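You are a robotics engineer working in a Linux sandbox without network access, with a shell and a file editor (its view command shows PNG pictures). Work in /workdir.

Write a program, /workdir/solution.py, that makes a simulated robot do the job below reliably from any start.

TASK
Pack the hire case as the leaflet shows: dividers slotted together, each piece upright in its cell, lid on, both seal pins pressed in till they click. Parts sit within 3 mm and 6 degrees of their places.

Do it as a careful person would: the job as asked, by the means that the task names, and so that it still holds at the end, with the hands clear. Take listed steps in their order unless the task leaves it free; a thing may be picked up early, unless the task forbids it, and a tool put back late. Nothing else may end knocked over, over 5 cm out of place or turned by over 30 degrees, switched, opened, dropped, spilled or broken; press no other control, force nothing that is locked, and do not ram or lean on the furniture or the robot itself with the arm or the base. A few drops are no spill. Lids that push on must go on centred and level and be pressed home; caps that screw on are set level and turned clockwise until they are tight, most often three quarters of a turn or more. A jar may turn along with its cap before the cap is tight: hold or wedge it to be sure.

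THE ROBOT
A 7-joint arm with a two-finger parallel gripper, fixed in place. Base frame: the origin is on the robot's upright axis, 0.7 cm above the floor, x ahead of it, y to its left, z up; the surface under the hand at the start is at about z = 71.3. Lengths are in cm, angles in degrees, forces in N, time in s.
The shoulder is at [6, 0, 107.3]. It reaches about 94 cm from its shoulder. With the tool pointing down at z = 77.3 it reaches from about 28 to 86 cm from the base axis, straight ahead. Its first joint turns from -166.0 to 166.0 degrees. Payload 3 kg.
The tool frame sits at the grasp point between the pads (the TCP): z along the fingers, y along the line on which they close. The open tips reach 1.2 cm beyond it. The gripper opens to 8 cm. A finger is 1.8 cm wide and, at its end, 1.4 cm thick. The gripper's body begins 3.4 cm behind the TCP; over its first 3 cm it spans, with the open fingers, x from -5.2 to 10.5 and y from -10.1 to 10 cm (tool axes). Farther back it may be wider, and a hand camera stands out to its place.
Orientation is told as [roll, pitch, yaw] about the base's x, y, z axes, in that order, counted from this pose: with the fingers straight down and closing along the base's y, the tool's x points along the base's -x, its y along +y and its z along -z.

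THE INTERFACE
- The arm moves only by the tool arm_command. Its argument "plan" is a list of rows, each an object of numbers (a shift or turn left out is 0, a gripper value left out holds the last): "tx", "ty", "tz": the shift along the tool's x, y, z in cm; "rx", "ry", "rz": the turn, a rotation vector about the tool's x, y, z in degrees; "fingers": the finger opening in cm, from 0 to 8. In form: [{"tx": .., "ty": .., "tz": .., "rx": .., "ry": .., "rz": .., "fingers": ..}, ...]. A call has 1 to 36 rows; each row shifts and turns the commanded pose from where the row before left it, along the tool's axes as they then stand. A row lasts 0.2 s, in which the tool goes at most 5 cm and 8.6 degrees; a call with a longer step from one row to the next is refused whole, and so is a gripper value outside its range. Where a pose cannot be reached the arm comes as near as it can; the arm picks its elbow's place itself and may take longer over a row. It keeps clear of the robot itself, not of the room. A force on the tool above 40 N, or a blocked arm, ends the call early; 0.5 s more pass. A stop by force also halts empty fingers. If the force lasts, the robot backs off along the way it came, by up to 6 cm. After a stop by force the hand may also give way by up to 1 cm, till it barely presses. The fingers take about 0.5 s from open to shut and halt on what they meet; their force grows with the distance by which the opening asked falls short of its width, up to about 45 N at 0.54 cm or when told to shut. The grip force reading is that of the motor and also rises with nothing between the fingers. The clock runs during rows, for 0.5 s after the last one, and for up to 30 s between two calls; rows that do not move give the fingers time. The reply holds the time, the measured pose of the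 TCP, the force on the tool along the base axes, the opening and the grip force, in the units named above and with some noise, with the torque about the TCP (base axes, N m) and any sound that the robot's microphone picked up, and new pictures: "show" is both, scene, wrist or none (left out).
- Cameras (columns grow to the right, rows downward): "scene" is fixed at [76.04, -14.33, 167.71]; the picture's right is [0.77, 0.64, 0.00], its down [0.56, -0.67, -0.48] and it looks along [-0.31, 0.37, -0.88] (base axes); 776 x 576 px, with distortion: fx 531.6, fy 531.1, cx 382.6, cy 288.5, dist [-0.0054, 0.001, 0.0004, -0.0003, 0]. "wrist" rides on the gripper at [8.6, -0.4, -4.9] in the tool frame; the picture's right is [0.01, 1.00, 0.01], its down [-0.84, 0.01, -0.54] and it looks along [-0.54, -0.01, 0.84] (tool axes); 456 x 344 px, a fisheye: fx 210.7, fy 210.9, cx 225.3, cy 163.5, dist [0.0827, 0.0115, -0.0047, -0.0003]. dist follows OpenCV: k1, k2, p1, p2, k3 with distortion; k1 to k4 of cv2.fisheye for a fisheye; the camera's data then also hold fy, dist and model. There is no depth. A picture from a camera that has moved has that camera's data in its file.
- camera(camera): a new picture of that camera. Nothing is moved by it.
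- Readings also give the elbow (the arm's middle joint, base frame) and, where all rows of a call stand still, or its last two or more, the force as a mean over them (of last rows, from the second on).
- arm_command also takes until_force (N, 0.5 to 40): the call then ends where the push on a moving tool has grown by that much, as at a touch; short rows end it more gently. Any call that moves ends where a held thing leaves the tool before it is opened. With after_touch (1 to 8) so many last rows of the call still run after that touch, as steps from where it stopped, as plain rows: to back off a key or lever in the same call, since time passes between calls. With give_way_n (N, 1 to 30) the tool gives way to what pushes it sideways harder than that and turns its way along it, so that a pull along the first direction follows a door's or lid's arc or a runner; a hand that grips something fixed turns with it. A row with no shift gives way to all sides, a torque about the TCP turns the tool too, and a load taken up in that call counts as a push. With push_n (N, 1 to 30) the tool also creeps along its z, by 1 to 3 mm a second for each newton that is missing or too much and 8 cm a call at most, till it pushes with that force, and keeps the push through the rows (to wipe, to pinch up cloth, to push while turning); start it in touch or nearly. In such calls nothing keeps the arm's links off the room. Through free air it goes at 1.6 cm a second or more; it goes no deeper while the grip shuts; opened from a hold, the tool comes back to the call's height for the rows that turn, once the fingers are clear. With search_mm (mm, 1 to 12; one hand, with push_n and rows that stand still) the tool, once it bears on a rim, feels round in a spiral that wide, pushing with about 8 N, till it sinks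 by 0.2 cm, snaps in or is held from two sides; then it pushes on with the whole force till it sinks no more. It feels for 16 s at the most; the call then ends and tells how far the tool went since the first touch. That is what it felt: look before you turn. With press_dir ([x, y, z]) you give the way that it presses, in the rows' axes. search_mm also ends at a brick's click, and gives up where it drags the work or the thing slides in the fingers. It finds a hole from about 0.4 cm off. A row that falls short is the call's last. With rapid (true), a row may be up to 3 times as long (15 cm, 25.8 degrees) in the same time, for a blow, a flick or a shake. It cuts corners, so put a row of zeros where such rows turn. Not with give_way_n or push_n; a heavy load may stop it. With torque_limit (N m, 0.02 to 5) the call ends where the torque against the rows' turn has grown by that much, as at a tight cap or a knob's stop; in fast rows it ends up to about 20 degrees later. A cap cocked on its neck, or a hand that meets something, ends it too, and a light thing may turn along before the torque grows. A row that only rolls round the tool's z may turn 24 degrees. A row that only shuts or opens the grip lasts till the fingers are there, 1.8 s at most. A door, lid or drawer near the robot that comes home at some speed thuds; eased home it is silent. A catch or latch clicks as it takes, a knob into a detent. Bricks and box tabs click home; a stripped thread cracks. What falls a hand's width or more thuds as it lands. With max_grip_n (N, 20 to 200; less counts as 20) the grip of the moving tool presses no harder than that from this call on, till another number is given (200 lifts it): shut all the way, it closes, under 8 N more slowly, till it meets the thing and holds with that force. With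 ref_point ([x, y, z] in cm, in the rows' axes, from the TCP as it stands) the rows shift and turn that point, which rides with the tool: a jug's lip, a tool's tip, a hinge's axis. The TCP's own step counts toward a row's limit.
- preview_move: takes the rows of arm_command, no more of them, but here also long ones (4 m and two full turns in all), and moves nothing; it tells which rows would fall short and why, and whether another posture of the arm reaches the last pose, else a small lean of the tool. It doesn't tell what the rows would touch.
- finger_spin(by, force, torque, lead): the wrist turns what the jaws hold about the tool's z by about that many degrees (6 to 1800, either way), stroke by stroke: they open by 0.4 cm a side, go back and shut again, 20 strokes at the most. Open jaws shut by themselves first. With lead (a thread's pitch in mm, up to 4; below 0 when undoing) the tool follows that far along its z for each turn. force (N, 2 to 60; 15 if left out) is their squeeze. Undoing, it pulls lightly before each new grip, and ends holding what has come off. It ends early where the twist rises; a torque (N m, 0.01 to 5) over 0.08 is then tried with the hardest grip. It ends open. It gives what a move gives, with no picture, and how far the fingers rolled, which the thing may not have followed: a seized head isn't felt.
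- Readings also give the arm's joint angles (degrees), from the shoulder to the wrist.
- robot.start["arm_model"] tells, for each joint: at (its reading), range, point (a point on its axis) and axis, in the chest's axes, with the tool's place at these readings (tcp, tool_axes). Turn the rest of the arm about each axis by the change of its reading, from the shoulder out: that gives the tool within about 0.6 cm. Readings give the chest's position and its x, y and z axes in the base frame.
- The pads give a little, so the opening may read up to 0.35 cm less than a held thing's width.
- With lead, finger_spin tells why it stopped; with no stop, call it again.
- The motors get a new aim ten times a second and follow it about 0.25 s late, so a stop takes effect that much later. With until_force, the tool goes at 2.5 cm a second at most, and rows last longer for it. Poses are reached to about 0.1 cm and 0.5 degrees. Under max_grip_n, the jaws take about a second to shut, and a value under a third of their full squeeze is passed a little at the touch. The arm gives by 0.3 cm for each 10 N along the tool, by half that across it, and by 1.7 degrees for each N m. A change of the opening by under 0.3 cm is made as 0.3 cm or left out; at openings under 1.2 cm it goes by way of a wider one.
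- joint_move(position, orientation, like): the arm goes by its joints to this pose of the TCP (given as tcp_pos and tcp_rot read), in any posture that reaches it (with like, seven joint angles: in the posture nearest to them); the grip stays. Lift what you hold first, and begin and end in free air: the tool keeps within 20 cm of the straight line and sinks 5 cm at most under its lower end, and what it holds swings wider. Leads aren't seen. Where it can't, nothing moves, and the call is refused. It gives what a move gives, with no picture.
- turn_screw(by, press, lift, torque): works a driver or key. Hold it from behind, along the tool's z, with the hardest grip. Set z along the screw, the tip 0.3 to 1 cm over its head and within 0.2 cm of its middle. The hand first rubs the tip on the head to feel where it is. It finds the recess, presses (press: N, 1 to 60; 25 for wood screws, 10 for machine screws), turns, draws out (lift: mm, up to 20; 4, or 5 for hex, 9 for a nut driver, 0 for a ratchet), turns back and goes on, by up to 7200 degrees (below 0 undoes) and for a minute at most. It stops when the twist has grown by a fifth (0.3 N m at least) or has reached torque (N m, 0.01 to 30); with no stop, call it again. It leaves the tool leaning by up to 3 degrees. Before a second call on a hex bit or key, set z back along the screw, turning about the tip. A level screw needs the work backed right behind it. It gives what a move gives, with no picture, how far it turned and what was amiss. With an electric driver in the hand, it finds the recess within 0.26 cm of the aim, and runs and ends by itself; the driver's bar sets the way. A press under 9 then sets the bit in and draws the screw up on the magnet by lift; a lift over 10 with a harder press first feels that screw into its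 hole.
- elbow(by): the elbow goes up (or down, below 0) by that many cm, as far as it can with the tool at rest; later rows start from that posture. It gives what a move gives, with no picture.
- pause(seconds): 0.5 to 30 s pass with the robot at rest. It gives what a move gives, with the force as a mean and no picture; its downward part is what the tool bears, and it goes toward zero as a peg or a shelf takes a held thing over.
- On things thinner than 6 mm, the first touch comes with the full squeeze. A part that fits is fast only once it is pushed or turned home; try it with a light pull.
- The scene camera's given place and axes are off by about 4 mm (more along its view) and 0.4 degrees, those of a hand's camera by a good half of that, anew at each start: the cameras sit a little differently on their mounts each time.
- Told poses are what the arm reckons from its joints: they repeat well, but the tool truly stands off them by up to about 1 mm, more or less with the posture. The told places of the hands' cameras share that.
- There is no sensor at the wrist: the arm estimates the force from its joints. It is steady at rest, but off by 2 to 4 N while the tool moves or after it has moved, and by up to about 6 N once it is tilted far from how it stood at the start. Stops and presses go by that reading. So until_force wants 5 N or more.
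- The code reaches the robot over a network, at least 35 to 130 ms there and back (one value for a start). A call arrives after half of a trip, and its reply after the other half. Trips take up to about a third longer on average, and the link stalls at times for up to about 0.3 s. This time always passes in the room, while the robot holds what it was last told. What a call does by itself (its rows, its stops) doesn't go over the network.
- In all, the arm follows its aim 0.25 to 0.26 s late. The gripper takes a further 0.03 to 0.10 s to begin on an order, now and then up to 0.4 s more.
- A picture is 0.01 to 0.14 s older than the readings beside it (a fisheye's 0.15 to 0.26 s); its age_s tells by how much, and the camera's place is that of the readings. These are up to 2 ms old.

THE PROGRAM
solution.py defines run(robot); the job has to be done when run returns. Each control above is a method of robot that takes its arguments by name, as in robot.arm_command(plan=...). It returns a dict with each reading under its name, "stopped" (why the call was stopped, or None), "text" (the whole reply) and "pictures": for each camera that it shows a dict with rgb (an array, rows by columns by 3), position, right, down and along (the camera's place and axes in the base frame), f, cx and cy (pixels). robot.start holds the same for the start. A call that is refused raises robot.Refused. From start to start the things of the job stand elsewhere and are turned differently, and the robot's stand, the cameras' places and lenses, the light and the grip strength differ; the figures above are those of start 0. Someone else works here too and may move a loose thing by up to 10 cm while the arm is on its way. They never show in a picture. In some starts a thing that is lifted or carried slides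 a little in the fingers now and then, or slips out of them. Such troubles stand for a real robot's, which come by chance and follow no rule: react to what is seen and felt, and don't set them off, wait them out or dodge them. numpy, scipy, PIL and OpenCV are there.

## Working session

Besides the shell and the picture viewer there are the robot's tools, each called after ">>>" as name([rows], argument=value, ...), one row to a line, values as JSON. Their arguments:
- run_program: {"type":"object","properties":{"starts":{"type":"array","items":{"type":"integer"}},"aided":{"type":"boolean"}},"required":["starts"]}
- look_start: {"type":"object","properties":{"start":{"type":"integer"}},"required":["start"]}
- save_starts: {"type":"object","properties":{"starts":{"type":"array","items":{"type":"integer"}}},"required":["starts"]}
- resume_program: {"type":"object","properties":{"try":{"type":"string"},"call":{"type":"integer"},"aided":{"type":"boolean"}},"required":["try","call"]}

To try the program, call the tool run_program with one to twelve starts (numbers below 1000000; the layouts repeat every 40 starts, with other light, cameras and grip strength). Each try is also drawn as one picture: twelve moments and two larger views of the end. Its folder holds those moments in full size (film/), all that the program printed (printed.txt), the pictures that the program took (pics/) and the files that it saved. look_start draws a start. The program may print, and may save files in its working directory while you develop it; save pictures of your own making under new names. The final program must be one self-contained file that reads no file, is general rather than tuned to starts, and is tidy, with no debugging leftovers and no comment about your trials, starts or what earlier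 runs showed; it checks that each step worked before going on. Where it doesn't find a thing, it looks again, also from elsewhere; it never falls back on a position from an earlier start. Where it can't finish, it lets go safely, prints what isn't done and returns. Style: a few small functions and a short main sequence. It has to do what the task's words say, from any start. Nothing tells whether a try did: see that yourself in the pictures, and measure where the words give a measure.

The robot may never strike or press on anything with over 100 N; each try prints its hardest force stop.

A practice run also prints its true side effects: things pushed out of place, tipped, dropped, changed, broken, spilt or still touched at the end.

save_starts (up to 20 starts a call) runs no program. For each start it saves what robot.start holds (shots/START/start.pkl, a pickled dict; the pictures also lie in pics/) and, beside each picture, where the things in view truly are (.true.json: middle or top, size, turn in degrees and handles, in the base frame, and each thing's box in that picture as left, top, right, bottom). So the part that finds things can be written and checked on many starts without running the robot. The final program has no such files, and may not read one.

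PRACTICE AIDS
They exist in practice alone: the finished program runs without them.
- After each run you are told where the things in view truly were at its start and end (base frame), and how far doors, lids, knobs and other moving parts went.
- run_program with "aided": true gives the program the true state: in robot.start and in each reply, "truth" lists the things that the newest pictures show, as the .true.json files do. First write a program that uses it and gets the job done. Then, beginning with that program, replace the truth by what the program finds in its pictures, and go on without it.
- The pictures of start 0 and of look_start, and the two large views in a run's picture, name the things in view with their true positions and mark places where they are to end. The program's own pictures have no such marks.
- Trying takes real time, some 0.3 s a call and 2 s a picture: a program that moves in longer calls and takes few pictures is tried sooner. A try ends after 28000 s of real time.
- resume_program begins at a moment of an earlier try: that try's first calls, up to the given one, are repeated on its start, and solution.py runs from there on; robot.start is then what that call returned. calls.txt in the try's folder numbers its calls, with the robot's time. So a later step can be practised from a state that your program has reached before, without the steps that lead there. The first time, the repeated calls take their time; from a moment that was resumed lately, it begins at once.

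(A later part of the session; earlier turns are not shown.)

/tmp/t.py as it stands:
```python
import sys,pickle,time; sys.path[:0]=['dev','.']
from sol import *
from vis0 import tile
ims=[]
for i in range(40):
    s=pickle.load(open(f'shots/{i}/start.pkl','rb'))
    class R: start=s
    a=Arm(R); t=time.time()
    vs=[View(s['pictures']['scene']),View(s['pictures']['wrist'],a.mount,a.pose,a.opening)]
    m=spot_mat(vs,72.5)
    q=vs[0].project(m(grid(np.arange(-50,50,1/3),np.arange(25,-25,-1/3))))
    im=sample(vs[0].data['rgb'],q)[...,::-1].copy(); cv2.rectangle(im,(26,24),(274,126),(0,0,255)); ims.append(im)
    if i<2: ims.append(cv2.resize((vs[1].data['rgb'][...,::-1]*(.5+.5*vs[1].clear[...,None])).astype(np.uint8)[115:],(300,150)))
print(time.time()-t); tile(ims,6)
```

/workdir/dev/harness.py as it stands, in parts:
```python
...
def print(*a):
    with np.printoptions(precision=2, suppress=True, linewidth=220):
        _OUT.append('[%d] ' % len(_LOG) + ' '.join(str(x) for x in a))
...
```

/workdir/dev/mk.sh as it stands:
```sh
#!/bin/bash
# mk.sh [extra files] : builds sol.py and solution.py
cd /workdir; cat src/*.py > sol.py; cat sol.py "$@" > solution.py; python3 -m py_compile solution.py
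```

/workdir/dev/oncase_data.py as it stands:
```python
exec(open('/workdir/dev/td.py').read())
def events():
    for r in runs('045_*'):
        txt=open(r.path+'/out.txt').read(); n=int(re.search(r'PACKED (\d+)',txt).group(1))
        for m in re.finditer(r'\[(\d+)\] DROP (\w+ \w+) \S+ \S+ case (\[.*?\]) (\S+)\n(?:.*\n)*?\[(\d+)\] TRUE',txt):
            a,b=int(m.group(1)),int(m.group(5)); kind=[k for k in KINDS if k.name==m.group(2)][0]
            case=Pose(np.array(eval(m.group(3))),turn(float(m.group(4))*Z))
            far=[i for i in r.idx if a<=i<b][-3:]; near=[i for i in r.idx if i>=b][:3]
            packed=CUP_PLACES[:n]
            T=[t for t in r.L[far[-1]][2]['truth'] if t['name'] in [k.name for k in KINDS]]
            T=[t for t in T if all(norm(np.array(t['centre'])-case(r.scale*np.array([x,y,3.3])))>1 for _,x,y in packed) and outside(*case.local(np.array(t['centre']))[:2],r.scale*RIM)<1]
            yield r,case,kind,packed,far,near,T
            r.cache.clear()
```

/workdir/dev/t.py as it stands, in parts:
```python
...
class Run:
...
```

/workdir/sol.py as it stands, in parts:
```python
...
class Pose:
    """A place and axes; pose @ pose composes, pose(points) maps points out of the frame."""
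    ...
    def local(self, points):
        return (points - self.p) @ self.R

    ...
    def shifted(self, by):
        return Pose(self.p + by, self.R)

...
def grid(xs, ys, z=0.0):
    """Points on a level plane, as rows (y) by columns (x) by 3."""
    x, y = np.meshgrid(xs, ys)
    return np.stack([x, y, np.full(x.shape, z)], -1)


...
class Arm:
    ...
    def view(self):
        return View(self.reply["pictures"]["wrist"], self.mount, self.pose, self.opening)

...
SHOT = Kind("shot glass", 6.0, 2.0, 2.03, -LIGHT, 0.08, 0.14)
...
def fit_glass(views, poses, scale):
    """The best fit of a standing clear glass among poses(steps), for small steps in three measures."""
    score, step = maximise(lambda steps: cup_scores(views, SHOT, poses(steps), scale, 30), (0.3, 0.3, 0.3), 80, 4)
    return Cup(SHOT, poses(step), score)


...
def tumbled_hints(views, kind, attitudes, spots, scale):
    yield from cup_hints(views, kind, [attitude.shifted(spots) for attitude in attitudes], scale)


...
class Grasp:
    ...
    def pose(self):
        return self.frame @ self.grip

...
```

```bash
cd /workdir && cat src/b_case.py src/c_cups.py
```

```text
# ---------------------------------------------------------------- finding the mat and the case

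def plan_view(views, points, feature):
    """A feature of the colours at the points, averaged over the views that show them."""
    total, weight = 0.0, 0.0
    for view in views:
        pixels = view.project(points)
        shown = view.shows(pixels)
        if shown.any():
            values = feature(sample(cv2.blur(view.colour, (3, 3)), pixels), shown)
            total, weight = total + values * shown, weight + shown
    return np.float32(total / np.maximum(weight, 1) + np.zeros(points.shape[:-1]))


def greenness(colours, shown):
    """1 on the mat and -1 on the grey things around it."""
    green = colours @ GREEN
    grey, full = np.percentile(green[shown], [40, 96])
    return np.clip(4 * (green - grey) / max(full - grey, 0.05) - 2, -1, 1)


def match_shape(image, points, shape, reach, yaws):
    """Slides and turns the weights shape(x, y) over a plan view: the best score and pose."""
    step = norm(points[0, 1] - points[0, 0])
    offsets = np.arange(-int(reach / step), int(reach / step) + 1) * step
    best = (-np.inf, None)
    for yaw in yaws:
        x, y, _ = np.moveaxis(grid(offsets, offsets) @ turn(yaw * Z), -1, 0)
        weights = np.float32(shape(x, y))
        scores = cv2.filter2D(image, -1, weights / np.abs(weights).sum(), borderType=cv2.BORDER_CONSTANT)
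        at = np.unravel_index(scores.argmax(), scores.shape)
        if scores[at] > best[0]:
            best = (scores[at], Pose(points[at], turn(yaw * Z)))
    return best


def outside(x, y, half):
    """How far points lie outside a rectangle round the origin; below 0 within it."""
    dx, dy = np.abs(x) - half[0], np.abs(y) - half[1]
    return np.hypot(np.maximum(dx, 0), np.maximum(dy, 0)) + np.minimum(np.maximum(dx, dy), 0)


def facing_away(pose):
    """The pose or its half turn, whichever has its y pointing away from the robot."""
    return pose if pose.R[:, 1] @ (pose.p - SHOULDER) > 0 else pose.nudged([0, 0, 0, 0, 0, 180])


def spot_mat(views, height):
    """The rough pose of the mat, or None. Only what is green counts, since things cover much of it."""
    def shape(x, y):
        out = outside(x, y, MAT_SIZE / 2)
        return np.where(out < 0, 0.3 + 0.7 * (out > -5), -1.0 * (out < 6))

    points = grid(np.arange(-35, 115.0), np.arange(-85, 110.0), height)
    score, pose = match_shape(plan_view(views, points, greenness).clip(0), points, shape, 54, range(0, 180, 3))
    return facing_away(pose) if score > 0.09 else None


def spot_case(views, near):
    """The rough pose of the case, which stands out from the mat, within 15 cm of a pose."""
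    def shape(x, y):
        out = np.minimum(outside(x, y, LEDGE), outside(x, y, LUG))
        return np.where(out < 0, -0.4 - 0.6 * (out > -2.5), 1.0 * (out < 2.5))

    points = near.p + grid(*[np.arange(-30, 30, 0.4)] * 2, LEDGE[2])
    image = plan_view(views, points, greenness)
    pose = match_shape(image, points, shape, 20, near.yaw + np.arange(-40, 40, 1.5))[1]
    return pose.shifted(-LEDGE[2] * Z)


def lug_edges(height):
    x, y, _ = LUG
    return both_ends(edges_along([[x - 2.4, -y, height], [x, -y, height], [x, y, height], [x - 2.4, y, height]], 0.4))


def hole_edges(radius, height):
    return both_ends(edges_along(ring(radius, height) + HOLE_X * X, 0.16))


def case_model(scale):
    rim = edges_along(rectangle(*RIM - [WALL / 2, WALL / 2, 0]), 0.7)
    lugs, holes = lug_edges(LUG[2]), hole_edges(HOLE_RADIUS, LUG[2])

    def model(view, pose):
        body = [pose(scale * rectangle(*RIM))]
        return [(scale * rim, stripe(LIGHT, WALL)),
                (unhidden(view, pose, scale * lugs, body), more(LIGHT + BLUE / 2)),
                (unhidden(view, pose, scale * holes, body), more(-LIGHT))]
    return model


def fit_mat(views, rough, case, scale):
    """The mat's pose by its edges, starting from a rough one and from one that has the case halfway along it."""
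    edges = edges_along(rectangle(*scale * MAT_SIZE / 2, 0), 1.5)
    guesses = [rough @ Pose(rough.local(case.p) * axes) for axes in (X + Z, Z)]
    return best_fit(views, guesses, lambda *_: [(edges, more(GREEN))], (4, 2, 0, 0, 0, 3), (30, 15, 6, 3)).pose


LEAFLET_SIZE, LEAFLET_SLOPE = (42.0, 31.0), 58.0


def find_leaflet(views, mat):
    """The sloping plane behind the mat on which the print is the same in all pictures."""
    marks = [np.tanh(3 * thin_lines(view.colour @ -LIGHT)) for view in views]
    prints = [cv2.GaussianBlur(mark, (0, 0), 2) - cv2.GaussianBlur(mark, (0, 0), 7) for mark in marks]
    xs = np.arange(-45, 45.0)

    def agreement(y, yaw):
        plane = mat.nudged([0, y, -MAT_THICKNESS, 0, 0, yaw]).nudged([0, 0, 0, LEAFLET_SLOPE, 0, 0])
        pixels = [view.project(plane(grid(xs, np.arange(5, 31.0)))) for view in views]
        values = np.array([sample(ink, at) * view.shows(at) for view, ink, at in zip(views, prints, pixels)])
        alike = np.mean(values.sum(0) ** 2 - np.sum(values ** 2, 0), 0)
        alike = ndimage.uniform_filter1d(alike, int(LEAFLET_SIZE[0]), mode="constant")
        return alike.max(), y, yaw, plane.nudged([xs[alike.argmax()], 0, 0, 0, 0, 0])

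    _, y, yaw, _ = max(agreement(y, yaw) for y in np.arange(17, 42, 1.2) for yaw in range(-32, 33, 4))
    return max(agreement(y + dy, yaw + by) for dy in (-1, -0.5, 0, 0.5, 1) for by in (-3, -1.5, 0, 1.5, 3))[-1]


# ---------------------------------------------------------------- finding the pieces

@dataclass(frozen=True, eq=False)
class Kind:
    name: str
    height: float
    base: float         # radius at the foot
    belly: float        # radius over the foot's chamfer
    colour: np.ndarray
    contrast: float     # the step in that colour at its outline
    least: float        # the score at which it is worth fitting


VOTIVE = Kind("votive glass", 5.8, 2.1, 2.28, ORANGE, 0.3, 0.3)
SHOT = Kind("shot glass", 6.0, 2.0, 2.03, -LIGHT, 0.08, 0.14)
POT = Kind("sauce pot", 5.6, 1.95, 2.13, BLUE, 0.2, 0.3)
KINDS = (VOTIVE, POT, SHOT)
CUP_RADIUS = 2.32


@dataclass(eq=False)
class Cup:
    kind: Kind
    pose: Pose          # at the middle of its foot, with z towards its mouth
    support: float = 1.0


def cup_solid(kind, scale):
    return scale * np.vstack([ring(kind.base, 0.15), ring(CUP_RADIUS - 0.05, kind.height - 0.1)])


def wall_edges(eye, kind, scale, count):
    """The bounds of a cup's wall as seen from eyes in its frame, and which are on its outline."""
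    low, high = cup_solid(kind, scale)[[0, -1]]
    slope = (high - low)[0] / (high - low)[2]
    facing = np.arctan2(eye[..., 1:2], eye[..., :1])
    grazing = np.arccos(np.clip((low[0] + slope * eye[..., 2:]) / (norm(eye[..., :2])[..., None] + 1e-6), 0, 1))
    around = np.linspace(-np.pi, np.pi, count, endpoint=False) + 0 * facing
    near = np.where(np.abs(around) < grazing, 1.0, -1.0)
    up = np.linspace(0.1, 0.9, count // 3) + 0 * facing
    one = np.ones_like(up)
    angle = facing + np.concatenate([around, around, grazing * one, -grazing * one], -1)
    share = np.concatenate([0 * near, 1 + 0 * near, up, up], -1)
    by_angle = np.concatenate([near, -near, 0 * one, 0 * one], -1)
    by_share = np.concatenate([0 * near, 0 * near, one, -one], -1)
    angle, share = (np.stack([a, a + 0.01 * b], -1) for a, b in ((angle, by_angle), (share, by_share)))
    radius, _, z = np.moveaxis(low + share[..., None] * (high - low), -1, 0)
    over_foot, under_mouth = (eye - low)[..., 2:], (high - eye)[..., 2:]
    outline = np.concatenate([near * over_foot, near * under_mouth, grazing * one, grazing * one], -1) > 0
    return np.stack([radius * np.cos(angle), radius * np.sin(angle), z], -1), outline, by_share == 0


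def cup_model(kind, scale):
    """A cup shows its outline and, unless it is clear, a dark mouth."""
    solid = scale * np.vstack([ring(kind.base - 0.1), ring(kind.belly, 0.55), ring(CUP_RADIUS - 0.03, kind.height)])
    mouth = scale * edges_along(ring(2.0, kind.height), 0.25)

    def model(view, pose):
        looks_in = kind is not SHOT and pose.local(view.camera.p)[2] > kind.height + 6
        return [(silhouette(view, pose, [solid], 0.4), more(kind.colour))] + [(mouth, more(-LIGHT))] * int(looks_in)
    return model


def mouth_model(kind, scale):
    """A packed cup as seen from straight above."""
    rings = [(2.32, LIGHT + BLUE)] if kind is SHOT else [(2.4, kind.colour + LIGHT / 2), (2.0, -LIGHT)]
    parts = [(scale * edges_along(ring(radius, kind.height - 0.06), 0.3), more(colour)) for radius, colour in rings]
    return lambda view, pose: parts


def lying(point, yaw):
    """The pose of a round thing on its side: z towards the yaw, x up."""
    return Pose(point, turn(yaw * Z) @ np.array([Z, -Y, X]).T)


LYING = [lying(2.2 * Z - 2.9 * towards(yaw), yaw) for yaw in range(0, 180, 15)]
LEANING = [lying(3.6 * Z, yaw).nudged([0, 0, 0, 0, 55, 0]) @ Pose(-2.9 * Z) for yaw in range(0, 360, 15)]
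PERCHED = [lying(z * Z, yaw).nudged([0, 0, 0, 0, 40, 0]) @ Pose(-2.9 * Z)
           for z, yaw in product((4.9, 7.3), range(0, 360, 15))] + [Pose(z * Z) for z in (3.2, 4.2, 6.2)]


def cup_scores(views, kind, poses, scale, count=12):
    """How well the pictures fit such a cup in each of an array of poses.

    Standing glass shows as faint edges of any contrast, lying glass as two dark lines.
    """
    places, axes = poses.p, np.broadcast_to(poses.R, poses.p.shape + (3,))
    total, weight = np.zeros(places.shape[:-1]), np.full(places.shape[:-1], 0.3)
    for view in views:
        eye = view.camera.p - places
        near = norm(flat(eye)) < np.minimum(1.1 * eye[..., 2], 27)
        near &= view.shows(view.project(places + 3 * axes[..., 2]))
        if not near.any():
            continue
        edges, outline, level = wall_edges(np.einsum("ni,nij->nj", eye[near], axes[near]), kind, scale, count)
        pixels, normals = edge_pixels(view, edges @ axes[near][:, None].swapaxes(2, 3) + places[near][:, None, None])
        trust = 25 / norm(eye[near])[:, None]
        across, shown = 2.2 * trust[..., None] * normals, view.shows(pixels) * trust ** 2
        image = cv2.GaussianBlur(view.colour @ kind.colour, (0, 0), 0.9) / kind.contrast
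        if kind is SHOT and axes[..., 2, 2].max() < 0.5:
            lines = cv2.dilate(np.tanh(thin_lines(image) / 1.5), np.ones((3, 3)))
            steps = sample(lines, pixels + across / 2) - sample(lines, pixels - 2.5 * across)
            total[near] += (steps * shown)[~level].reshape(-1, 2, count // 3).mean(2).min(1)
        else:
            steps = np.tanh(sample(image, pixels + across) - sample(image, pixels - across))
            if kind is SHOT:
                steps = 0.3 * steps + alignment(view, pixels, normals)
            total[near] += np.average(steps * shown, 1, outline | level & (kind is SHOT))
        weight[near] += shown.mean(1)
    return total / weight


def lean(pose):
    return np.degrees(np.arccos(np.clip(pose.R[2, 2], -1, 1)))


def is_upright(pose):
    return lean(pose) < 30


def on_its_side(pose):
    return 30 <= lean(pose) < 150


def past_mat(point, mat, scale):
    return outside(*np.moveaxis(mat.local(point), -1, 0)[:2], scale * MAT_SIZE / 2)


def on_ground(point, mat, scale, margin=0.0):
    """The point below this one on the mat, widened by the margin, or on the table."""
    return flat(point) + (mat.p[2] - MAT_THICKNESS * (past_mat(point, mat, scale) > margin)) * Z


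def standing(spots, mat, scale, margin=0.0):
    """The poses of cups on the spots: on the mat, widened by the margin, leaning on its edge or on the table."""
    past, foot = past_mat(spots, mat, scale), 1.9 * scale
    out = unit(np.stack([past_mat(spots + 0.01 * axis, mat, scale) - past for axis in (X, Y, Z)], -1))
    past = (past - margin)[..., None]
    sine = MAT_THICKNESS / (np.abs(past) + foot) * (past > 0) * (past < foot)
    tilts = Rotation.from_rotvec((np.cross(Z, out) * np.arcsin(sine)).reshape(-1, 3)).as_matrix()
    heights = mat.p[2] - MAT_THICKNESS * (past > 0) + foot * sine
    return Pose(flat(spots) + heights * Z, tilts.reshape(spots.shape + (3,)))


def nearest_views(views, point, count):
    showing = [view for view in views if view.shows(view.project(point))] or views
    return sorted(showing, key=lambda view: norm(view.camera.p - point))[:count]


def reverse(pose, kind, scale):
    """The pose of a cup that takes up the same room the other way round."""
    return pose.nudged([0, 0, scale * kind.height, 180, 0, 0])


def mouth_shades(view, kind, pose, scale):
    """The dark and the light of the disc where the cup's mouth should be."""
    disc = pose(scale * np.vstack([ring(radius, kind.height, int(12 * radius)) for radius in (0.5, 1.1, 1.7)]))
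    return np.percentile(sample(view.colour, view.project(disc)) @ LIGHT, [10, 90])


def looks_closed(views, kind, pose, scale):
    """Whether most views show an even disc where the cup's mouth should be."""
    return kind is not SHOT and np.median([np.ptp(mouth_shades(view, kind, pose, scale)) for view in views]) < 0.18


def fit_glass(views, poses, scale):
    """The best fit of a standing clear glass among poses(steps), for small steps in three measures."""
    score, step = maximise(lambda steps: cup_scores(views, SHOT, poses(steps), scale, 30), (0.3, 0.3, 0.3), 80, 4)
    return Cup(SHOT, poses(step), score)


def fit_standing(views, kind, pose, mat, scale):
    """The best fit of a cup that stands near the pose, maybe leaning on the mat's edge or upside down."""
    def nearby(steps):
        return standing(pose.p + steps, mat, scale, steps[..., 2].clip(-0.5, 0.5))

    views, model = nearest_views(views, pose([0, 0, 3]), 4), cup_model(kind, scale)
    if kind is SHOT:
        return fit_glass(views, nearby, scale)
    fit = refine(views, pose, model, (0.6, 0.6, 0.3, 7, 7), (6, 4, 3, 2))
    if not 5 < lean(fit.pose) < 25 or not -0.8 < past_mat(fit.pose.p, mat, scale) < 2.6:
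        fit = refine(views, Pose(on_ground(fit.pose([0, 0, 4]), mat, scale)), model, (0.3, 0.3), (3, 2))
    upside_down = looks_closed(views[:3], kind, fit.pose, scale)
    return Cup(kind, reverse(fit.pose, kind, scale) if upside_down else fit.pose, fit.support)


def fit_lying(views, kind, pose, scale):
    """The better fit of a lying cup, facing either way. Unless it is clear, its mouth tends to be the darker end."""
    def fit_from(way):
        guesses = [way @ Pose(z * Z) for z in (0, 1, -1)]
        return best_fit(views, guesses, cup_model(kind, scale), (0.2, 0.6, 0.6, 7, 2), (6, 4, 3, 2))

    def merit(fit):
        facing = max(views, key=lambda view: unit(fit.pose.local(view.camera.p) - kind.height * Z)[2])
        return fit.support - 0.3 * (kind is not SHOT) * mouth_shades(facing, kind, fit.pose, scale)[0]

    best = max(fit_from(pose), fit_from(reverse(pose, kind, scale)), key=merit)
    return Cup(kind, best.pose, best.support)


def apart(pose, other):
    """The distance between the middles of two cups."""
    return norm(flat(pose([0, 0, 3]) - other([0, 0, 3])))


def kind_by_colour(view, pose):
    wall = pose(np.vstack([ring(1.8, z, 8) for z in (2.5, 3.7, 4.9)]))
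    tint = np.median(sample(view.colour, view.project(wall)), 0) - view.usual
    return VOTIVE if tint @ ORANGE > 0.22 else POT if tint @ BLUE > 0.23 else SHOT


def with_blue_glass(view, earlier):
    """The view, changed to show new clear glass like a pot: blue where it is paler than one taken there earlier."""
    now, then = view.colour[..., 2], earlier.colour[..., 2]
    paler = now - cv2.dilate(then, np.ones((3, 3))) - np.median(now - then)
    view.colour, view.usual = np.float32(np.tanh(paler.clip(0) / 0.15)[..., None] * Z / 2), 0
    return view


def cup_hints(views, kind, layers, scale):
    """The cups of a kind that the pictures may show in any of some grids of poses, the plainest first."""
    scores = np.array([cup_scores(views, kind, poses, scale) for poses in layers])
    score, best = scores.max(0), scores.argmax(0)
    peaks = np.argwhere((score == ndimage.maximum_filter(score, 7)) & (score > kind.least))
    for peak in sorted(map(tuple, peaks), key=lambda peak: -score[peak])[:100]:
        poses = layers[best[peak]]
        pose = Pose(poses.p[peak], np.broadcast_to(poses.R, score.shape + (3, 3))[peak])
        if any(kind_by_colour(view, pose) is kind for view in nearest_views(views, pose.p, 2)):
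            yield Cup(kind, pose, score[peak])


def tumbled_hints(views, kind, attitudes, spots, scale):
    yield from cup_hints(views, kind, [attitude.shifted(spots) for attitude in attitudes], scale)


def find_cups(views, spots, mat, scale):
    """The standing cups on a grid of spots, the plainest first."""
    found, cups = [], []
    for kind in KINDS:
        for hint in cup_hints(views, kind, [standing(spots, mat, scale)], scale):
            if all(apart(cup.pose, hint.pose) > 3.6 for cup in found if cup.support > 0.45):
                cup = fit_standing(views, kind, hint.pose, mat, scale)
                found.append(cup if kind is SHOT else replace(cup, support=0.6 * cup.support + 0.4 * hint.support))
    for cup in sorted(found, key=lambda cup: -cup.support):
        if cup.support > 0.25 and all(apart(other.pose, cup.pose) > 3.8 for other in cups):
            cups.append(cup)
    return cups
```

```bash
cd /workdir && cat src/h_cups.py src/z_main.py
```

```text
# ---------------------------------------------------------------- step 3: the pieces

CUP_PLACES = ([(VOTIVE, x, 0) for x in (-9, -3, 3, 9)] + [(SHOT, x, y) for y in (6, -6) for x in (-3, 3)]
              + [(POT, x, y) for y in (6, -6) for x in (-9, 9)])
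PLAIN = 0.39        # the support from which there is no doubt about a cup
TABLE_SPOTS = ((-30, -15), (-8, -17), (14, -17), (36, -17), (36, 6), (16, 8), (-8, 8))
OUTER_SPOTS = ((8, 17), (30, 19), (48, 18), (48, 0), (47, -19), (24, -7))


def examine_cup(bench, hint):
    """The cup that close views make of a doubtful one, or None. A lying one is looked at from both ends as well."""
    kind, scale, middle = hint.kind, bench.scale, bench.ground(hint.pose([0, 0, 3 * on_its_side(hint.pose)]))
    views = [bench.look_at(middle + 2 * Z, 21, yaw, 25) for yaw in (-60, 45, 150)]
    cups = [fit_standing(views, kind, Pose(middle), bench.mat, scale)]
    if kind is SHOT:
        other_way = fit_glass(views, lambda steps: reverse(cups[0].pose, kind, scale).shifted(flat(steps)), scale)
        cups.append(replace(other_way, support=other_way.support - 0.04))
    spots = middle + grid(*[np.arange(-3, 3, 0.3)] * 2)
    for lain in islice(tumbled_hints(views, kind, LYING, spots, scale), 1):
        cups.append(fit_lying(views, kind, lain.pose, scale))
    for leant in islice(tumbled_hints(views, kind, LEANING, spots, scale), kind is not SHOT):
        fit = refine(views, leant.pose, cup_model(kind, scale), (0.5, 0.5, 0.5, 8, 8), (6, 4, 3, 2))
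        cups += [Cup(kind, fit.pose, fit.support - 0.05)] * bool(20 < lean(fit.pose) < 70)
    print("  examined", kind.name, bench.case.local(middle)[:2], round(lean(hint.pose)), round(hint.support, 2), [(round(lean(c.pose)), round(wrap(heading(c.pose.R[:, 2]) - bench.case.yaw)), round(float(c.support), 2)) for c in cups])  #D
    cups = [cup for cup in cups if cup.support > (0.28 if is_upright(cup.pose) else 0.38)]
    cup = max(cups, key=lambda cup: cup.support, default=None)
    if cup and on_its_side(cup.pose):
        ends = [Pose(cup.pose([0, 0, 3]), turn((heading(cup.pose.R[:, 2]) + yaw) * Z)) for yaw in (0, 180)]
        cup = fit_lying(views + [bench.look_along(end, 21, 42) for end in ends], kind, cup.pose, scale)
        print("  ends", bench.case.local(cup.pose.p), round(lean(cup.pose)), round(wrap(heading(cup.pose.R[:, 2]) - bench.case.yaw)), round(float(cup.support), 2))  #D
        return cup if cup.support > 0.42 else None
    return cup


def is_over_case(bench, cup):
    x, y, z = bench.case.local(cup.pose([0, 0, 3]))
    return outside(x, y, bench.scale * RIM) < 1 or z > RIM[2]


def is_on_table(bench, cup):
    """Neither in the case nor one of the leaflet's drawings."""
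    along, _, before = bench.leaflet.local(cup.pose([0, 0, 3]))
    return not is_over_case(bench, cup) and (before > 1 or abs(along) > LEAFLET_SIZE[0] / 2)


def collect_cups(bench, views):
    """Lists the loose cups, with doubtful and lying ones while some are missing. Returns the kinds that fall short."""
    scale, short = bench.scale, []
    spots = bench.case(grid(np.arange(-40, 56, 0.4), np.arange(-27, 28, 0.4), -0.2))
    upright, bench.cups = find_cups(views, spots, bench.mat, scale), []
    for kind in KINDS:
        missing = 4 - sum(packed is kind for packed, _, _ in bench.packed)
        lain = islice(tumbled_hints(views, kind, LYING, spots, scale), 12)
        hints = chain([cup for cup in upright if cup.kind is kind], lain)
        others = [cup for cup in upright if cup.kind is not kind and cup.support > PLAIN]
        while missing and (cup := next(hints, None)):
            if is_on_table(bench, cup) and all(apart(cup.pose, other.pose) > 3.8 for other in others + bench.cups):
                if cup.support > PLAIN and is_upright(cup.pose) or (cup := examine_cup(bench, cup)):
                    bench.cups.append(cup)
                    missing -= cup.support > PLAIN
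        short += [kind] * bool(missing)
    print("cups", [(c.kind.name[:2], *bench.case.local(c.pose.p)[:2].round(1).tolist(), round(lean(c.pose)), round(float(c.support), 2)) for c in bench.cups])  #D
    return short


def cup_in_cell(bench, kind, x, y):
    """Looks into a cell. Returns the cup of this kind that stands there, or None."""
    view = bench.look_at(bench.at(x, y, kind.height).p, 17, polar(bench.arm.aim)[3], 0)
    bench.track_case([view])
    cell = bench.at(x, y, FLOOR)
    guesses = [cell @ Pose(step) for step in chain([0 * X], ring(0.45, 0, 6)[1:], ring(0.9, 0, 8)[1:])]
    fit = best_fit([view], guesses, mouth_model(kind, bench.scale), (0.3, 0.3), (4, 3, 2))
    rim = edge_pixels(view, fit.pose(bench.scale * edges_along(ring(CUP_RADIUS, kind.height - 0.06), 0.2)))
    print("  seen", cell.local(fit.pose.p)[:2], round(fit.support, 2), round(alignment(view, *rim).mean(), 2))  #D
    return Cup(kind, fit.pose) if fit.support + alignment(view, *rim).mean() > 1.1 else None


def case_views(bench):
    return [bench.look_at(bench.case([0, 0, 5]), 25, yaw, 18) for yaw in (-60, 45, 150)]


def perched_cup(bench, kind):
    """Looks round the case. Returns the cup of this kind that leans in a cell or sits on top of it, or None."""
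    views, likeness, least = case_views(bench), kind, 0.8
    if kind is SHOT:
        views, likeness, least = list(map(with_blue_glass, views, bench.without_glass)), POT, 0.6
    spots = bench.case(grid(np.arange(-16, 16, 0.4), np.arange(-9, 9, 0.4)))
    for hint in tumbled_hints(views, likeness, PERCHED, spots, bench.scale):
        if all(norm(hint.pose([0, 0, 3]) - bench.at(x, y, FLOOR + 3).p) > 4 for _, x, y in bench.packed):
            doubt = (0.5, 0.5, 0.5) if is_upright(hint.pose) else (0.5, 0.5, 0.5, 8, 8)
            fit = refine(views, hint.pose, cup_model(likeness, bench.scale), doubt, (6, 4, 3, 2))
            print("  perched", bench.case.local(fit.pose([0, 0, 3])), round(lean(fit.pose)), round(hint.support, 2), round(fit.support, 2))  #D
            return Cup(kind, fit.pose) if hint.support + fit.support > least else None
    return None


def search_case(bench, kind):
    """A cup of this kind that has fallen into or onto the case, or None."""
    cups = (cup_in_cell(bench, kind, *place[1:]) for place in CUP_PLACES if place not in bench.packed)
    return next(filter(None, cups), None) or perched_cup(bench, kind)


def survey_cups(bench):
    """Looks over the mat and, while cups are missing, round it and in the case."""
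    views = []
    for spots in (TABLE_SPOTS, OUTER_SPOTS):
        views += [bench.look_at(bench.at(x, y).p, 27) for x, y in spots]
        if not (short := collect_cups(bench, views)):
            return
    bench.cups += [cup for kind in short if (cup := search_case(bench, kind))]


def survey_table(bench):
    survey_cups(bench)
    survey_pins(bench, 2)


def side_grip(x, z, yaw, pitch):
    """The tool's pose in the frame of a round thing on its side; at yaw 0 the pitch leans the hand towards +z."""
    return Pose(np.array([x, 0, z]), lying(X, 0).R.T @ hand(yaw, pitch))


def standing_grasps(cup, scale):
    """Grasps of the part that stands out of the case. A leaning hand reaches farther, most when it stays short."""
    lowest = scale * (RIM[2] - FLOOR) + 0.25
    for pitch, short in [(pitch, 0) for pitch in (0, 15, -15, 28, -28, 40)] + [(44, 0.4), (48, 0.8), (54, 1.3)]:
        height = lowest + TIP * np.cos(np.radians(pitch)) + FINGER_WIDTH / 2 * np.sin(np.radians(abs(pitch)))
        cost = abs(pitch) / 12 + 3 * short + DETOUR * (short > 1)
        for yaw, slack in product(range(0, 360, 15), (2.6, 1.0)):
            grip = Pose((height - short / 2) * Z + short * towards(yaw), hand(yaw, pitch))
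            yield Grasp(cup.pose, grip, 2 * scale * CUP_RADIUS, slack, cost, cup)


def lying_grasps(cup, scale, in_the_open):
    """Grasps of a lying cup. A hand that leans far over its mouth can stand it up; any other can only move it."""
    righting = [(0, 52, 6), (180, -30, 6.5), (180, -20, 7.5)] * int(in_the_open)
    moving = [(yaw, pitch, DETOUR + abs(pitch) / 20) for yaw, pitch in product((0, 180), (0, 20, -15, 40, 55))]
    for (yaw, pitch, cost), slack in product(righting + moving, (2.6, 1.0)):
        grip = side_grip(0.2, scale * cup.kind.height - 1.8, yaw, pitch)
        yield Grasp(cup.pose, grip, 2 * scale * (CUP_RADIUS - 0.1), slack, cost, cup)


def end_grasps(cup, scale):
    """Grasps of a lying cup by its foot and its rim, which get to one that has rolled away from the robot."""
    length = scale * cup.kind.height
    for yaw, pitch, short in product((90, 270), (0, 25, 40, 50), (1.8, 2.5)):
        grip = side_grip(0, length / 2, yaw, pitch) @ Pose(-short * Z)
        yield Grasp(cup.pose, grip, length, 1.6, DETOUR + 3 * short + pitch / 20, cup)


def leaning_grasps(cup, scale):
    """Grasps of a cup that leans in the case. The fingers get over its neighbours only close to its mouth."""
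    holds = (0.2, 1.8, 0), (0.6, 0.9, 1), (0.9, 0.3, 4), (1.1, -0.1, 8)
    for (up, back, cost), (yaw, pitch), slack in product(holds, ((0, 54), (180, -45), (180, -30)), (1.8, 1.0)):
        grip = side_grip(up, scale * cup.kind.height - back, yaw, pitch)
        yield Grasp(cup.pose, grip, 2 * scale * CUP_RADIUS, slack, cost, cup)


def laying_grasps(cup, scale):
    """Grasps of a cup that is upside down, by which it can be laid on its side."""
    for yaw, slack in product(range(0, 360, 15), (2.6, 1.0)):
        frame = cup.pose.nudged([0, 0, 0, 0, 0, yaw])
        yield Grasp(frame, side_grip(0.2, 2.0, 0, -30), 2 * scale * (CUP_RADIUS - 0.1), slack, DETOUR, cup)


def cup_grasps(bench, cup):
    """Which end of a lying cup is its foot is sure only where nothing hides that end."""
    if not on_its_side(cup.pose):
        return (standing_grasps if lean(cup.pose) < 90 else laying_grasps)(cup, bench.scale)
    if is_over_case(bench, cup):
        return leaning_grasps(cup, bench.scale)
    in_the_open = norm(bench.obstacles(but=cup) - cup.pose([0, 0, -1.5]) - 2 * Z).min() > 2
    return chain(lying_grasps(cup, bench.scale, in_the_open), end_grasps(cup, bench.scale))


def choose_cup(bench, kind):
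    """The handiest grasp of a cup of this kind or, where there is no room for any, of the nearest other cup."""
    if not any(cup.kind is kind for cup in bench.cups):
        survey_table(bench)
    wanted = [cup for cup in bench.cups if cup.kind is kind]
    wanted = [cup for cup in wanted if is_over_case(bench, cup)] or wanted
    if not wanted:
        raise Trouble(f"no {kind.name} is to be seen")
    with suppress(NoRoom):
        return bench.choose([grasp for cup in wanted for grasp in cup_grasps(bench, cup)], 1.2)
    others = {cup: min(apart(cup.pose, one.pose) for one in wanted) for cup in bench.cups if cup not in wanted}
    return bench.choose([replace(grasp, cost=grasp.cost + distance / 2)
                         for cup, distance in others.items() if distance < 16 for grasp in cup_grasps(bench, cup)], 1.2)


def pick_cup(bench, grasp):
    """Closes on a cup after a look whether it is still there, which one view can't tell of glass over the case."""
    kind, height = grasp.thing.kind, max(13, grasp.pose.p[2] + 7 - bench.mat.p[2])
    view = bench.look_from(bench.above(grasp.pose, height), fingers=grasp.opening)
    if kind is SHOT and is_over_case(bench, grasp.thing):
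        fit = grasp.thing
    elif kind is SHOT and not on_its_side(grasp.frame):
        fit = fit_glass([view], lambda steps: grasp.frame.shifted(flat(steps)), bench.scale)
    else:
        level = (0, 0.3, 0.3) if on_its_side(grasp.frame) else (0.3, 0.3)
        fit = refine([view], grasp.frame, cup_model(kind, bench.scale), level, (5, 3, 2))
    print(kind.name, bench.case.local(grasp.frame.p), round(lean(grasp.frame)), "grasp", polar(grasp.pose)[[1, 3, 4, 5]].round(), grasp.slack, "relook", (fit.pose.p - grasp.frame.p)[:2], round(fit.support, 2))  #D
    if fit.support < 0.22 or norm(fit.pose.p - grasp.frame.p) > 0.7:
        raise Trouble(f"the {kind.name} has moved")
    bench.take(replace(grasp, frame=fit.pose))
    if bench.arm.opening < grasp.width - 0.7:
        bench.release(grasp.slack)
        raise Trouble(f"the {kind.name} is held only by its edge")
    bench.cups.remove(grasp.thing)
    bench.draw_in(kind.height if on_its_side(grasp.frame) else CUP_RADIUS)


def take_cup(bench, kind):
    """Gets a cup of this kind into the hand, first standing it up or clearing the way where that is needed."""
    for _ in range(8):
        grasp = choose_cup(bench, kind)
        pick_cup(bench, grasp)
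        upright, detour = is_upright(grasp.frame), grasp.cost >= DETOUR
        if grasp.thing.kind is kind and upright and not detour:
            return bench.lift()
        attitude = LYING[0] if detour and not upright else Pose(0 * Z)
        place = bench.put_aside(list(islice(cup_grasps(bench, replace(grasp.thing, pose=attitude)), 0, 6, 2)))
        cup = examine_cup(bench, replace(grasp.thing, pose=place))
        bench.cups = bench.cups + [cup] if cup else []
    raise Trouble(f"no {kind.name} can be made to stand ready")


def diagonal(bench, grasp, foot):
    """The grasp, moved to a cup in a cell and turned so that the fingers come between its neighbours."""
    across = heading(grasp.grip.R[:, 1]) - bench.case.yaw
    frames = [Pose(foot + 0.5 * Z, turn((yaw - across) * Z)) for yaw in (45, 135, 225, 315)]
    best = bench.choose([replace(grasp, frame=frame, slack=1.2) for frame in frames], 1.0, -0.4)
    return replace(best, frame=Pose(foot, best.frame.R))


def bring_cup(bench, kind, x, y):
    take_cup(bench, kind)
    put = diagonal(bench, bench.held, bench.at(x, y, FLOOR).p)
    bench.go(bench.above(put.pose, 13), lowest=13)
    if bench.set_down(put.frame) > 2:
        raise Trouble(f"the {kind.name} doesn't go into its cell")
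    bench.release()


def cup_is_in(bench, kind, x, y):
    """Looks into a cell and centres the cup that stands there."""
    for tolerance in (0.14, 0.16, 0.19, 0.23, 0.28):
        if not (cup := cup_in_cell(bench, kind, x, y)):
            return False
        bench.packed.add((kind, x, y))
        middle = bench.at(x, y, FLOOR).p
        if norm(cup.pose.p - middle) < tolerance:
            return True
        grasp = diagonal(bench, next(cup_grasps(bench, cup)), cup.pose.p)
        bench.go(grasp.pose.shifted(4 * Z), fingers=grasp.opening)
        bench.take(grasp)
        bench.set_down(Pose(middle, grasp.frame.R))
        bench.release()
    raise Trouble(f"the {kind.name} doesn't stay in the middle of its cell")


def pack_cups(bench):
    survey_cups(bench)
    for place in CUP_PLACES:
        if place[0] is SHOT and not bench.without_glass:
            bench.without_glass = case_views(bench)
        persist(bench, bring_cup, cup_is_in, *place)


# ---------------------------------------------------------------- the job

def persist(bench, bring, is_in, *place, tries=14):
    """Brings a part to its place until it is seen to be there. After trouble, it looks at everything afresh."""
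    trouble = None
    for _ in range(tries):
        try:
            if trouble:
                bench.let_go()
            else:
                bring(bench, *place)
            if is_in(bench, *place):
                return bench.tried.clear()
            trouble = None
        except Trouble as error:
            print("TROUBLE", error)  #D
            trouble = bench.last_trouble = error
        bench.cups = []
    raise Trouble(bench.last_trouble)


def withdraw(bench):
    """Leaves the hand empty and clear of the work. What it can't put back, it sets down where it is."""
    for attempt in range(5):
        with suppress(Trouble):
            if attempt > 1 and bench.held and bench.arm.sink(bench.load().p[2] - bench.mat.p[2] + 2, 8, 0.5):
                bench.release()
            bench.let_go()
            return bench.go(bench.above(bench.arm.aim, 25))


def run(robot):
    bench = Bench(robot)
    steps = {"finding the parts": study_table, "dividers": pack_dividers, "pieces": pack_cups,
             "lid": close_case, "seal pins": seal_case}
    try:
        for name, step in list(steps.items()):
            step(bench)
            del steps[name]
        print("The case is packed and sealed.")
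    except Exception as trouble:
        print(_tb.format_exc()) if not isinstance(trouble, Trouble) else 0  #D
        print(f"Stopped because {trouble}. Not done: {', '.join(steps)}.")
    if bench.mat:
        withdraw(bench)
```

```bash
cd /workdir && cat dev/td.py && sed -n 95,130p runs/064_start163/out.txt | cut -c1-170; cat /tmp/f8.py | head -50
```

```text
exec(open('/workdir/dev/t.py').read())
import re
def surveys(r):
    out=[]
    for i in r.idx:
        if 'survey_store' in r.L[i][3]:
            if out and i-out[-1][-1]<=3 and all('survey_store' in r.L[j][3] for j in range(out[-1][-1],i)) and len(out[-1])<7: out[-1].append(i)
            else: out.append([i])
    return [o for o in out if len(o) in (4,7)]
def mat_of(r):
    m=re.search(r'mat \[(.*?)\]',open(r.path+'/out.txt').read()); return r.case@Pose(np.array(m.group(1).split(),float))
def tr(r,i,name='divider',ulim=-15):
    T=[t for t in (r.L[i][2].get('truth') or []) if name in t['name'] and r.case.local(np.array(t['centre']))[0]<ulim]
    print(i,[(t['name'][:5],r.case.local(np.array(t['centre'])).round(2).tolist(),t.get('tilt')) for t in T])
def inhand(r,ids,name='divider'):
    for i in ids:
        o=r.L[i][2]
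        if 'tcp_pos' not in o: continue
        T=[t for t in o.get('truth') or [] if name in t['name']]
        if T:
            t=min(T,key=lambda t:norm(np.subtract(t['centre'],o['tcp_pos']))); c=np.array(t['centre'])
            print(i,t['name'][:5],r.case.local(c).round(2),'yaw',round(wrap(t['yaw']-r.case.yaw,180),1),'tilt',t['tilt'],'tool',tool_of(o).local(c).round(2),np.round(np.subtract(t.get('foot_top_z',[0,0]),r.case.p[2]),1))
[397] pin [ 14.88 -19.06   1.13] -78 87 0.99
[399] shot glass [10.06 -5.65  0.41] 0 grasp [46.  9.  0. -0.] 2.6 relook [0. 0.] 1.0
[408]   down [0.06 0.02 0.01] [-0.1  -0.2   0.11] 4.39
[411]   seen [0.09 0.01] 0.86 0.85
[413] shot glass [ 38.31 -17.04   0.  ] 0 grasp [50. 75.  0. -0.] 2.6 relook [-0.18  0.34] 0.57
[421] DROP shot glass 14.6 -0.6
[422] TRUE [15.32 -0.5   6.47] 0
[422] TROUBLE let go for practice
[424]   seen [-0.22  0.53] 0.51 0.43
[434]   examined shot glass [15.23 -0.7 ] 0 0.3 [(0, 44, 0.21), (180, -46, 0.22), (90, -88, 0.3)]
[437]   examined shot glass [ -5.07 -17.64] 0 0.28 [(0, 44, 0.12), (180, -46, -0.03), (91, -143, 0.17)]
[440]   examined shot glass [ 15.04 -19.01] 0 0.27 [(0, 44, 0.11), (180, -46, 0.09)]
[443]   examined shot glass [ -3.36 -23.62] 0 0.27 [(0, 44, 0.19), (180, -46, -0.11), (92, -1, 0.27)]
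[446]   examined shot glass [-23.74 -19.45] 0 0.26 [(0, 44, 0.13), (180, -46, 0.1), (89, -154, 0.1)]
[450]   examined shot glass [  2.3  -19.37] 90 0.29 [(0, 44, 0.22), (180, -46, 0.1), (88, 7, 0.31)]
[453]   examined shot glass [ -8.9 -23.8] 90 0.28 [(0, 44, 0.11), (180, -46, 0.11)]
[456]   examined shot glass [ -5.3 -23.8] 90 0.23 [(0, 44, 0.09), (180, -46, -0.02), (95, 2, 0.21)]
[456] cups [('sa', 6.3, -18.3, 0, 0.81), ('sa', 30.1, -16.8, 0, 0.79), ('sa', 38.0, 12.3, 0, 0.74), ('sa', 42.0, -5.8, 13, 0.67)]
[465]   examined shot glass [15.23 -0.66] 0 0.29 [(0, 44, 0.22), (180, -46, 0.22), (89, 97, 0.29)]
[468]   examined shot glass [ -5.07 -17.64] 0 0.28 [(0, 44, 0.13), (180, -46, -0.01), (91, 44, 0.16)]
[470]   unwound [37.5, -22.7, 14.0, 141.7, 6.2, 60.6, -4.9]
[473]   examined shot glass [ -3.36 -23.62] 0 0.27 [(0, 44, 0.19), (180, -46, -0.03), (91, -178, 0.28)]
[476]   examined shot glass [-23.74 -19.45] 0 0.26 [(0, 44, 0.14), (180, -46, 0.05), (88, 24, 0.08)]
[479]   examined shot glass [ -8.9 -23.8] 90 0.28 [(0, 44, 0.14), (180, -46, 0.12)]
[482]   examined shot glass [  2.3  -19.37] 90 0.24 [(0, 44, 0.23), (180, -46, 0.11), (89, 9, 0.29)]
[482] cups [('sa', 30.2, -16.8, 0, 0.82), ('sa', 6.3, -18.3, 0, 0.81), ('sa', 42.0, -5.9, 13, 0.77), ('sa', 38.1, 12.3, 0, 0.76)]
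[483]   seen [-0.24  0.52] 0.47 0.39
[484]   seen [-0.6   0.85] 0.37 0.28
[485]   seen [ 0.59 -0.7 ] 0.37 0.33
[486]   seen [-0.57  0.06] 0.35 0.39
[487]   seen [-0.38  0.01] 0.35 0.42
[493] pin [ 14.9  -19.06   1.19] -78 88 0.98
[495] pin [ -1.04 -19.81   1.26] -164 90 0.86
[495] TROUBLE no shot glass is to be seen
[497]   seen [-0.19  0.02] 0.53 0.49
[507]   examined shot glass [ -5.04 -17.59] 0 0.31 [(0, 44, 0.14), (180, -46, -0.03), (88, 39, 0.16)]
exec(open('/workdir/dev/oncase_data.py').read())
from copy import copy
cv2.setNumThreads(1)
MODE=sys.argv[1]
def hazy(view,earlier):
    now,then=view.colour[...,2],earlier.colour[...,2]
    if MODE=='dil': paler=now-cv2.dilate(then,np.ones((3,3)))-np.median(now-then)
    else: paler=cv2.morphologyEx(now-then-np.median(now-then),cv2.MORPH_OPEN,np.ones((5,5)))
    if MODE=='med': paler=cv2.medianBlur(cv2.medianBlur(now-then-np.median(now-then),5),5)
    v=copy(view); v.colour,v.usual=np.float32(np.tanh(paler.clip(0)/.15)[...,None]*Z/2),0
    return v
P2=PERCHED+[Pose(3.2*Z)]
first=None; rows=[]
for r,case,kind,packed,far,near,T in events():
    if not first or first[0] is not r: first=(r,far,T); continue
    if kind is not SHOT: continue
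    s=r.scale; new=[t for t in T if all(norm(np.subtract(t['centre'],u['centre']))>1 for u in first[2])]
    loc=lambda t:case.local(np.array(t['centre']))
    pk=[case(s*np.array([x,y,FLOOR+3])) for _,x,y in packed]+[np.array(t['centre']) for t in T if t['tilt']<5 and loc(t)[2]<4]
    new=[t for t in new if t['tilt']>=5 or loc(t)[2]>4]
    V=[hazy(r.view(b),r.view(a)) for a,b in zip(first[1],far)]
    spots=case(grid(np.arange(-16,16,0.4),np.arange(-9,9,0.4))); out=None
    for h in tumbled_hints(V,POT,P2,spots,s):
        if all(norm(h.pose([0,0,3])-p)>4 for p in pk):
            doubt=(0.5,0.5,0.5) if is_upright(h.pose) else (0.5,0.5,0.5,8,8)
            fit=refine(V,h.pose,cup_model(POT,s),doubt,(6,4,3,2))
            out=(case.local(fit.pose([0,0,2.8])).round(1).tolist(),round(lean(fit.pose)),round(float(h.support),2),round(float(fit.support),2))
            row=[]
            for v in V:
                v.data=dict(v.data,rgb=np.uint8(np.dstack([v.colour[...,2]*500]*3)))
                row.append(draw(v,[fit.pose(cup_model(POT,s)(v,fit.pose)[0][0][:,0])],crop=case(grid([-14,14],[-10,10],5).reshape(-1,3)),size=200,text=r.k,cols=((0,0,255),)))
            rows.append(np.hstack(row)); break
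    print(r.k,[(loc(t).round(1).tolist(),t['tilt']) for t in new],'=>',out,flush=True)
if len(rows)%2: rows.append(0*rows[0])
cv2.imwrite('/tmp/a_%s.png'%MODE,np.vstack([np.hstack(rows[k:k+2]) for k in range(0,len(rows),2)]))
```

```bash
cd /workdir && dev/mk.sh >/dev/null; cat > /tmp/h1.py <<'E'
exec(open('/workdir/dev/td.py').read())
cv2.setNumThreads(1)
for name in sys.argv[1:]:
    r=Run(name)
    ids=[i for i in r.idx if 'case_views' in r.L[i][3]]
    groups=[ids[k:k+3] for k in range(0,len(ids),3)]
    print(name,groups)
    for g in groups[:5]:
        V=[r.view(i) for i in g]
        T=[(r.case.local(np.array(t['centre'])).round(1).tolist(),t['tilt']) for t in r.L[g[-1]][2]['truth'] if 'shot' in t['name'] and r.case.local(np.array(t['centre']))[2]>4]
        spots=r.case(grid(np.arange(-17,17,0.4),np.arange(-10,10,0.4)))
        out=[]
        for h in islice(tumbled_hints(V,SHOT,[Pose(r.scale*z*Z) for z in (3.2,4.3,6.3)],spots,r.scale),4):
            f=fit_glass(V,lambda s:h.pose.shifted(s),r.scale)
            out.append((r.case.local(f.pose.p).round(1).tolist(),round(float(h.support),2),round(float(f.support),2)))
        print(g[0],T,out,flush=True)
E
python3 /tmp/h1.py 064_start162 064_start163 064_start158 064_start159
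```

```text
064_start162 [[256, 257, 258], [341, 342, 343], [568, 569, 570], [651, 652, 653], [722, 723, 724], [801, 802, 803], [870, 871, 872], [937, 938, 939], [1008, 1009, 1010]]
256 [] [([-8.5, -0.1, 6.1], 0.45, 0.46), ([8.1, -5.7, 2.7], 0.36, 0.4), ([3.5, -5.6, 3.3], 0.34, 0.33), ([-8.5, -4.9, 2.6], 0.26, 0.29)]
341 [([10.1, 0.7, 8.3], 50)] [([-8.9, -0.1, 5.7], 0.45, 0.45), ([8.1, 5.6, 2.5], 0.36, 0.38), ([3.6, -5.6, 2.6], 0.32, 0.32), ([-8.5, -4.9, 3.6], 0.26, 0.28)]
568 [([10.7, -7.9, 7.4], 0)] [([-8.5, -0.1, 6.2], 0.45, 0.47), ([8.3, -5.7, 3.1], 0.36, 0.35), ([10.8, -8.0, 4.4], 0.35, 0.42), ([3.1, 5.9, 5.7], 0.33, 0.35)]
651 [([10.7, -7.9, 7.4], 0)] [([-8.5, -0.1, 6.1], 0.45, 0.48), ([3.1, 5.7, 5.9], 0.36, 0.34), ([10.8, -7.8, 4.3], 0.35, 0.44), ([7.9, 5.1, 3.1], 0.34, 0.35)]
722 [([10.7, -7.9, 7.4], 0)] [([-8.5, -0.1, 6.0], 0.45, 0.47), ([10.8, -7.9, 4.3], 0.37, 0.43), ([3.2, 5.9, 5.6], 0.34, 0.35), ([8.3, -5.8, 3.0], 0.33, 0.34)]
064_start163 [[256, 257, 258], [487, 488, 489], [561, 562, 563], [636, 637, 638], [715, 716, 717], [783, 784, 785], [852, 853, 854]]
256 [] [([-8.9, -0.1, 6.0], 0.38, 0.4), ([8.6, -5.8, 3.0], 0.34, 0.36), ([3.8, -5.7, 4.7], 0.32, 0.33), ([-0.4, 2.7, 6.4], 0.27, 0.29)]
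487 [([15.4, -0.6, 6.5], 0)] [([15.3, -0.7, 3.6], 0.48, 0.57), ([-8.5, -0.2, 6.8], 0.37, 0.4), ([8.4, -5.7, 3.4], 0.32, 0.35), ([3.6, -5.8, 3.9], 0.31, 0.34)]
561 [([15.4, -0.6, 6.5], 0)] [([15.3, -0.7, 3.6], 0.51, 0.58), ([-8.6, -0.2, 6.4], 0.36, 0.39), ([8.3, -5.7, 3.7], 0.33, 0.36), ([3.6, 6.2, 5.7], 0.31, 0.35)]
636 [([15.4, -0.6, 6.5], 0)] [([15.3, -0.7, 3.6], 0.5, 0.57), ([-9.1, -0.1, 5.9], 0.37, 0.4), ([8.4, -5.8, 3.7], 0.32, 0.35), ([3.3, 6.3, 5.9], 0.32, 0.35)]
715 [([15.4, -0.6, 6.5], 0)] [([15.3, -0.7, 3.7], 0.48, 0.56), ([-9.1, -0.2, 5.9], 0.38, 0.4), ([3.5, 6.4, 5.6], 0.32, 0.37), ([-2.4, -6.0, 2.8], 0.31, 0.37)]
064_start158 [[242, 243, 244], [435, 436, 437], [485, 486, 487]]
242 [] [([-8.2, -0.5, 6.3], 0.42, 0.42), ([-0.3, 2.4, 6.2], 0.32, 0.32), ([3.4, -5.5, 2.6], 0.29, 0.29), ([8.1, 1.6, 3.6], 0.29, 0.27)]
435 [([2.6, -6.5, 4.8], 49)] [([-8.4, -0.3, 5.8], 0.44, 0.42), ([3.3, 6.1, 4.7], 0.31, 0.37), ([-0.2, 2.4, 6.3], 0.31, 0.3), ([8.6, -5.6, 2.7], 0.3, 0.32)]
485 [([2.6, -6.5, 4.8], 49)] [([-8.2, -0.4, 6.4], 0.43, 0.41), ([3.0, 5.0, 2.6], 0.33, 0.35), ([3.4, 6.1, 4.8], 0.3, 0.36), ([8.3, -5.5, 2.9], 0.3, 0.32)]
064_start159 [[268, 269, 270], [426, 427, 428], [583, 584, 585], [816, 817, 818]]
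268 [] [([-8.2, -0.4, 6.4], 0.4, 0.42), ([3.5, -5.6, 2.4], 0.36, 0.38), ([8.3, -5.5, 3.2], 0.36, 0.4), ([-8.2, -5.4, 3.2], 0.31, 0.32)]
426 [([2.9, -6.4, 5.0], 47)] [([-8.2, -0.4, 6.5], 0.41, 0.43), ([8.3, -5.5, 3.4], 0.36, 0.39), ([-0.3, 2.6, 6.4], 0.32, 0.33), ([-8.2, -5.5, 3.1], 0.3, 0.32)]
583 [([8.3, -6.0, 4.9], 52), ([2.5, -6.4, 5.0], 46)] [([-8.2, -0.4, 6.5], 0.39, 0.42), ([3.3, 5.9, 6.5], 0.37, 0.35), ([8.6, -0.2, 6.3], 0.36, 0.36), ([0.1, 2.4, 6.7], 0.3, 0.32)]
816 [([8.4, -6.6, 5.0], 53)] [([-8.1, -0.5, 6.4], 0.4, 0.41), ([3.4, 6.1, 5.7], 0.36, 0.35), ([2.8, -5.7, 2.6], 0.36, 0.36), ([-2.0, -5.6, 2.5], 0.31, 0.34)]
```

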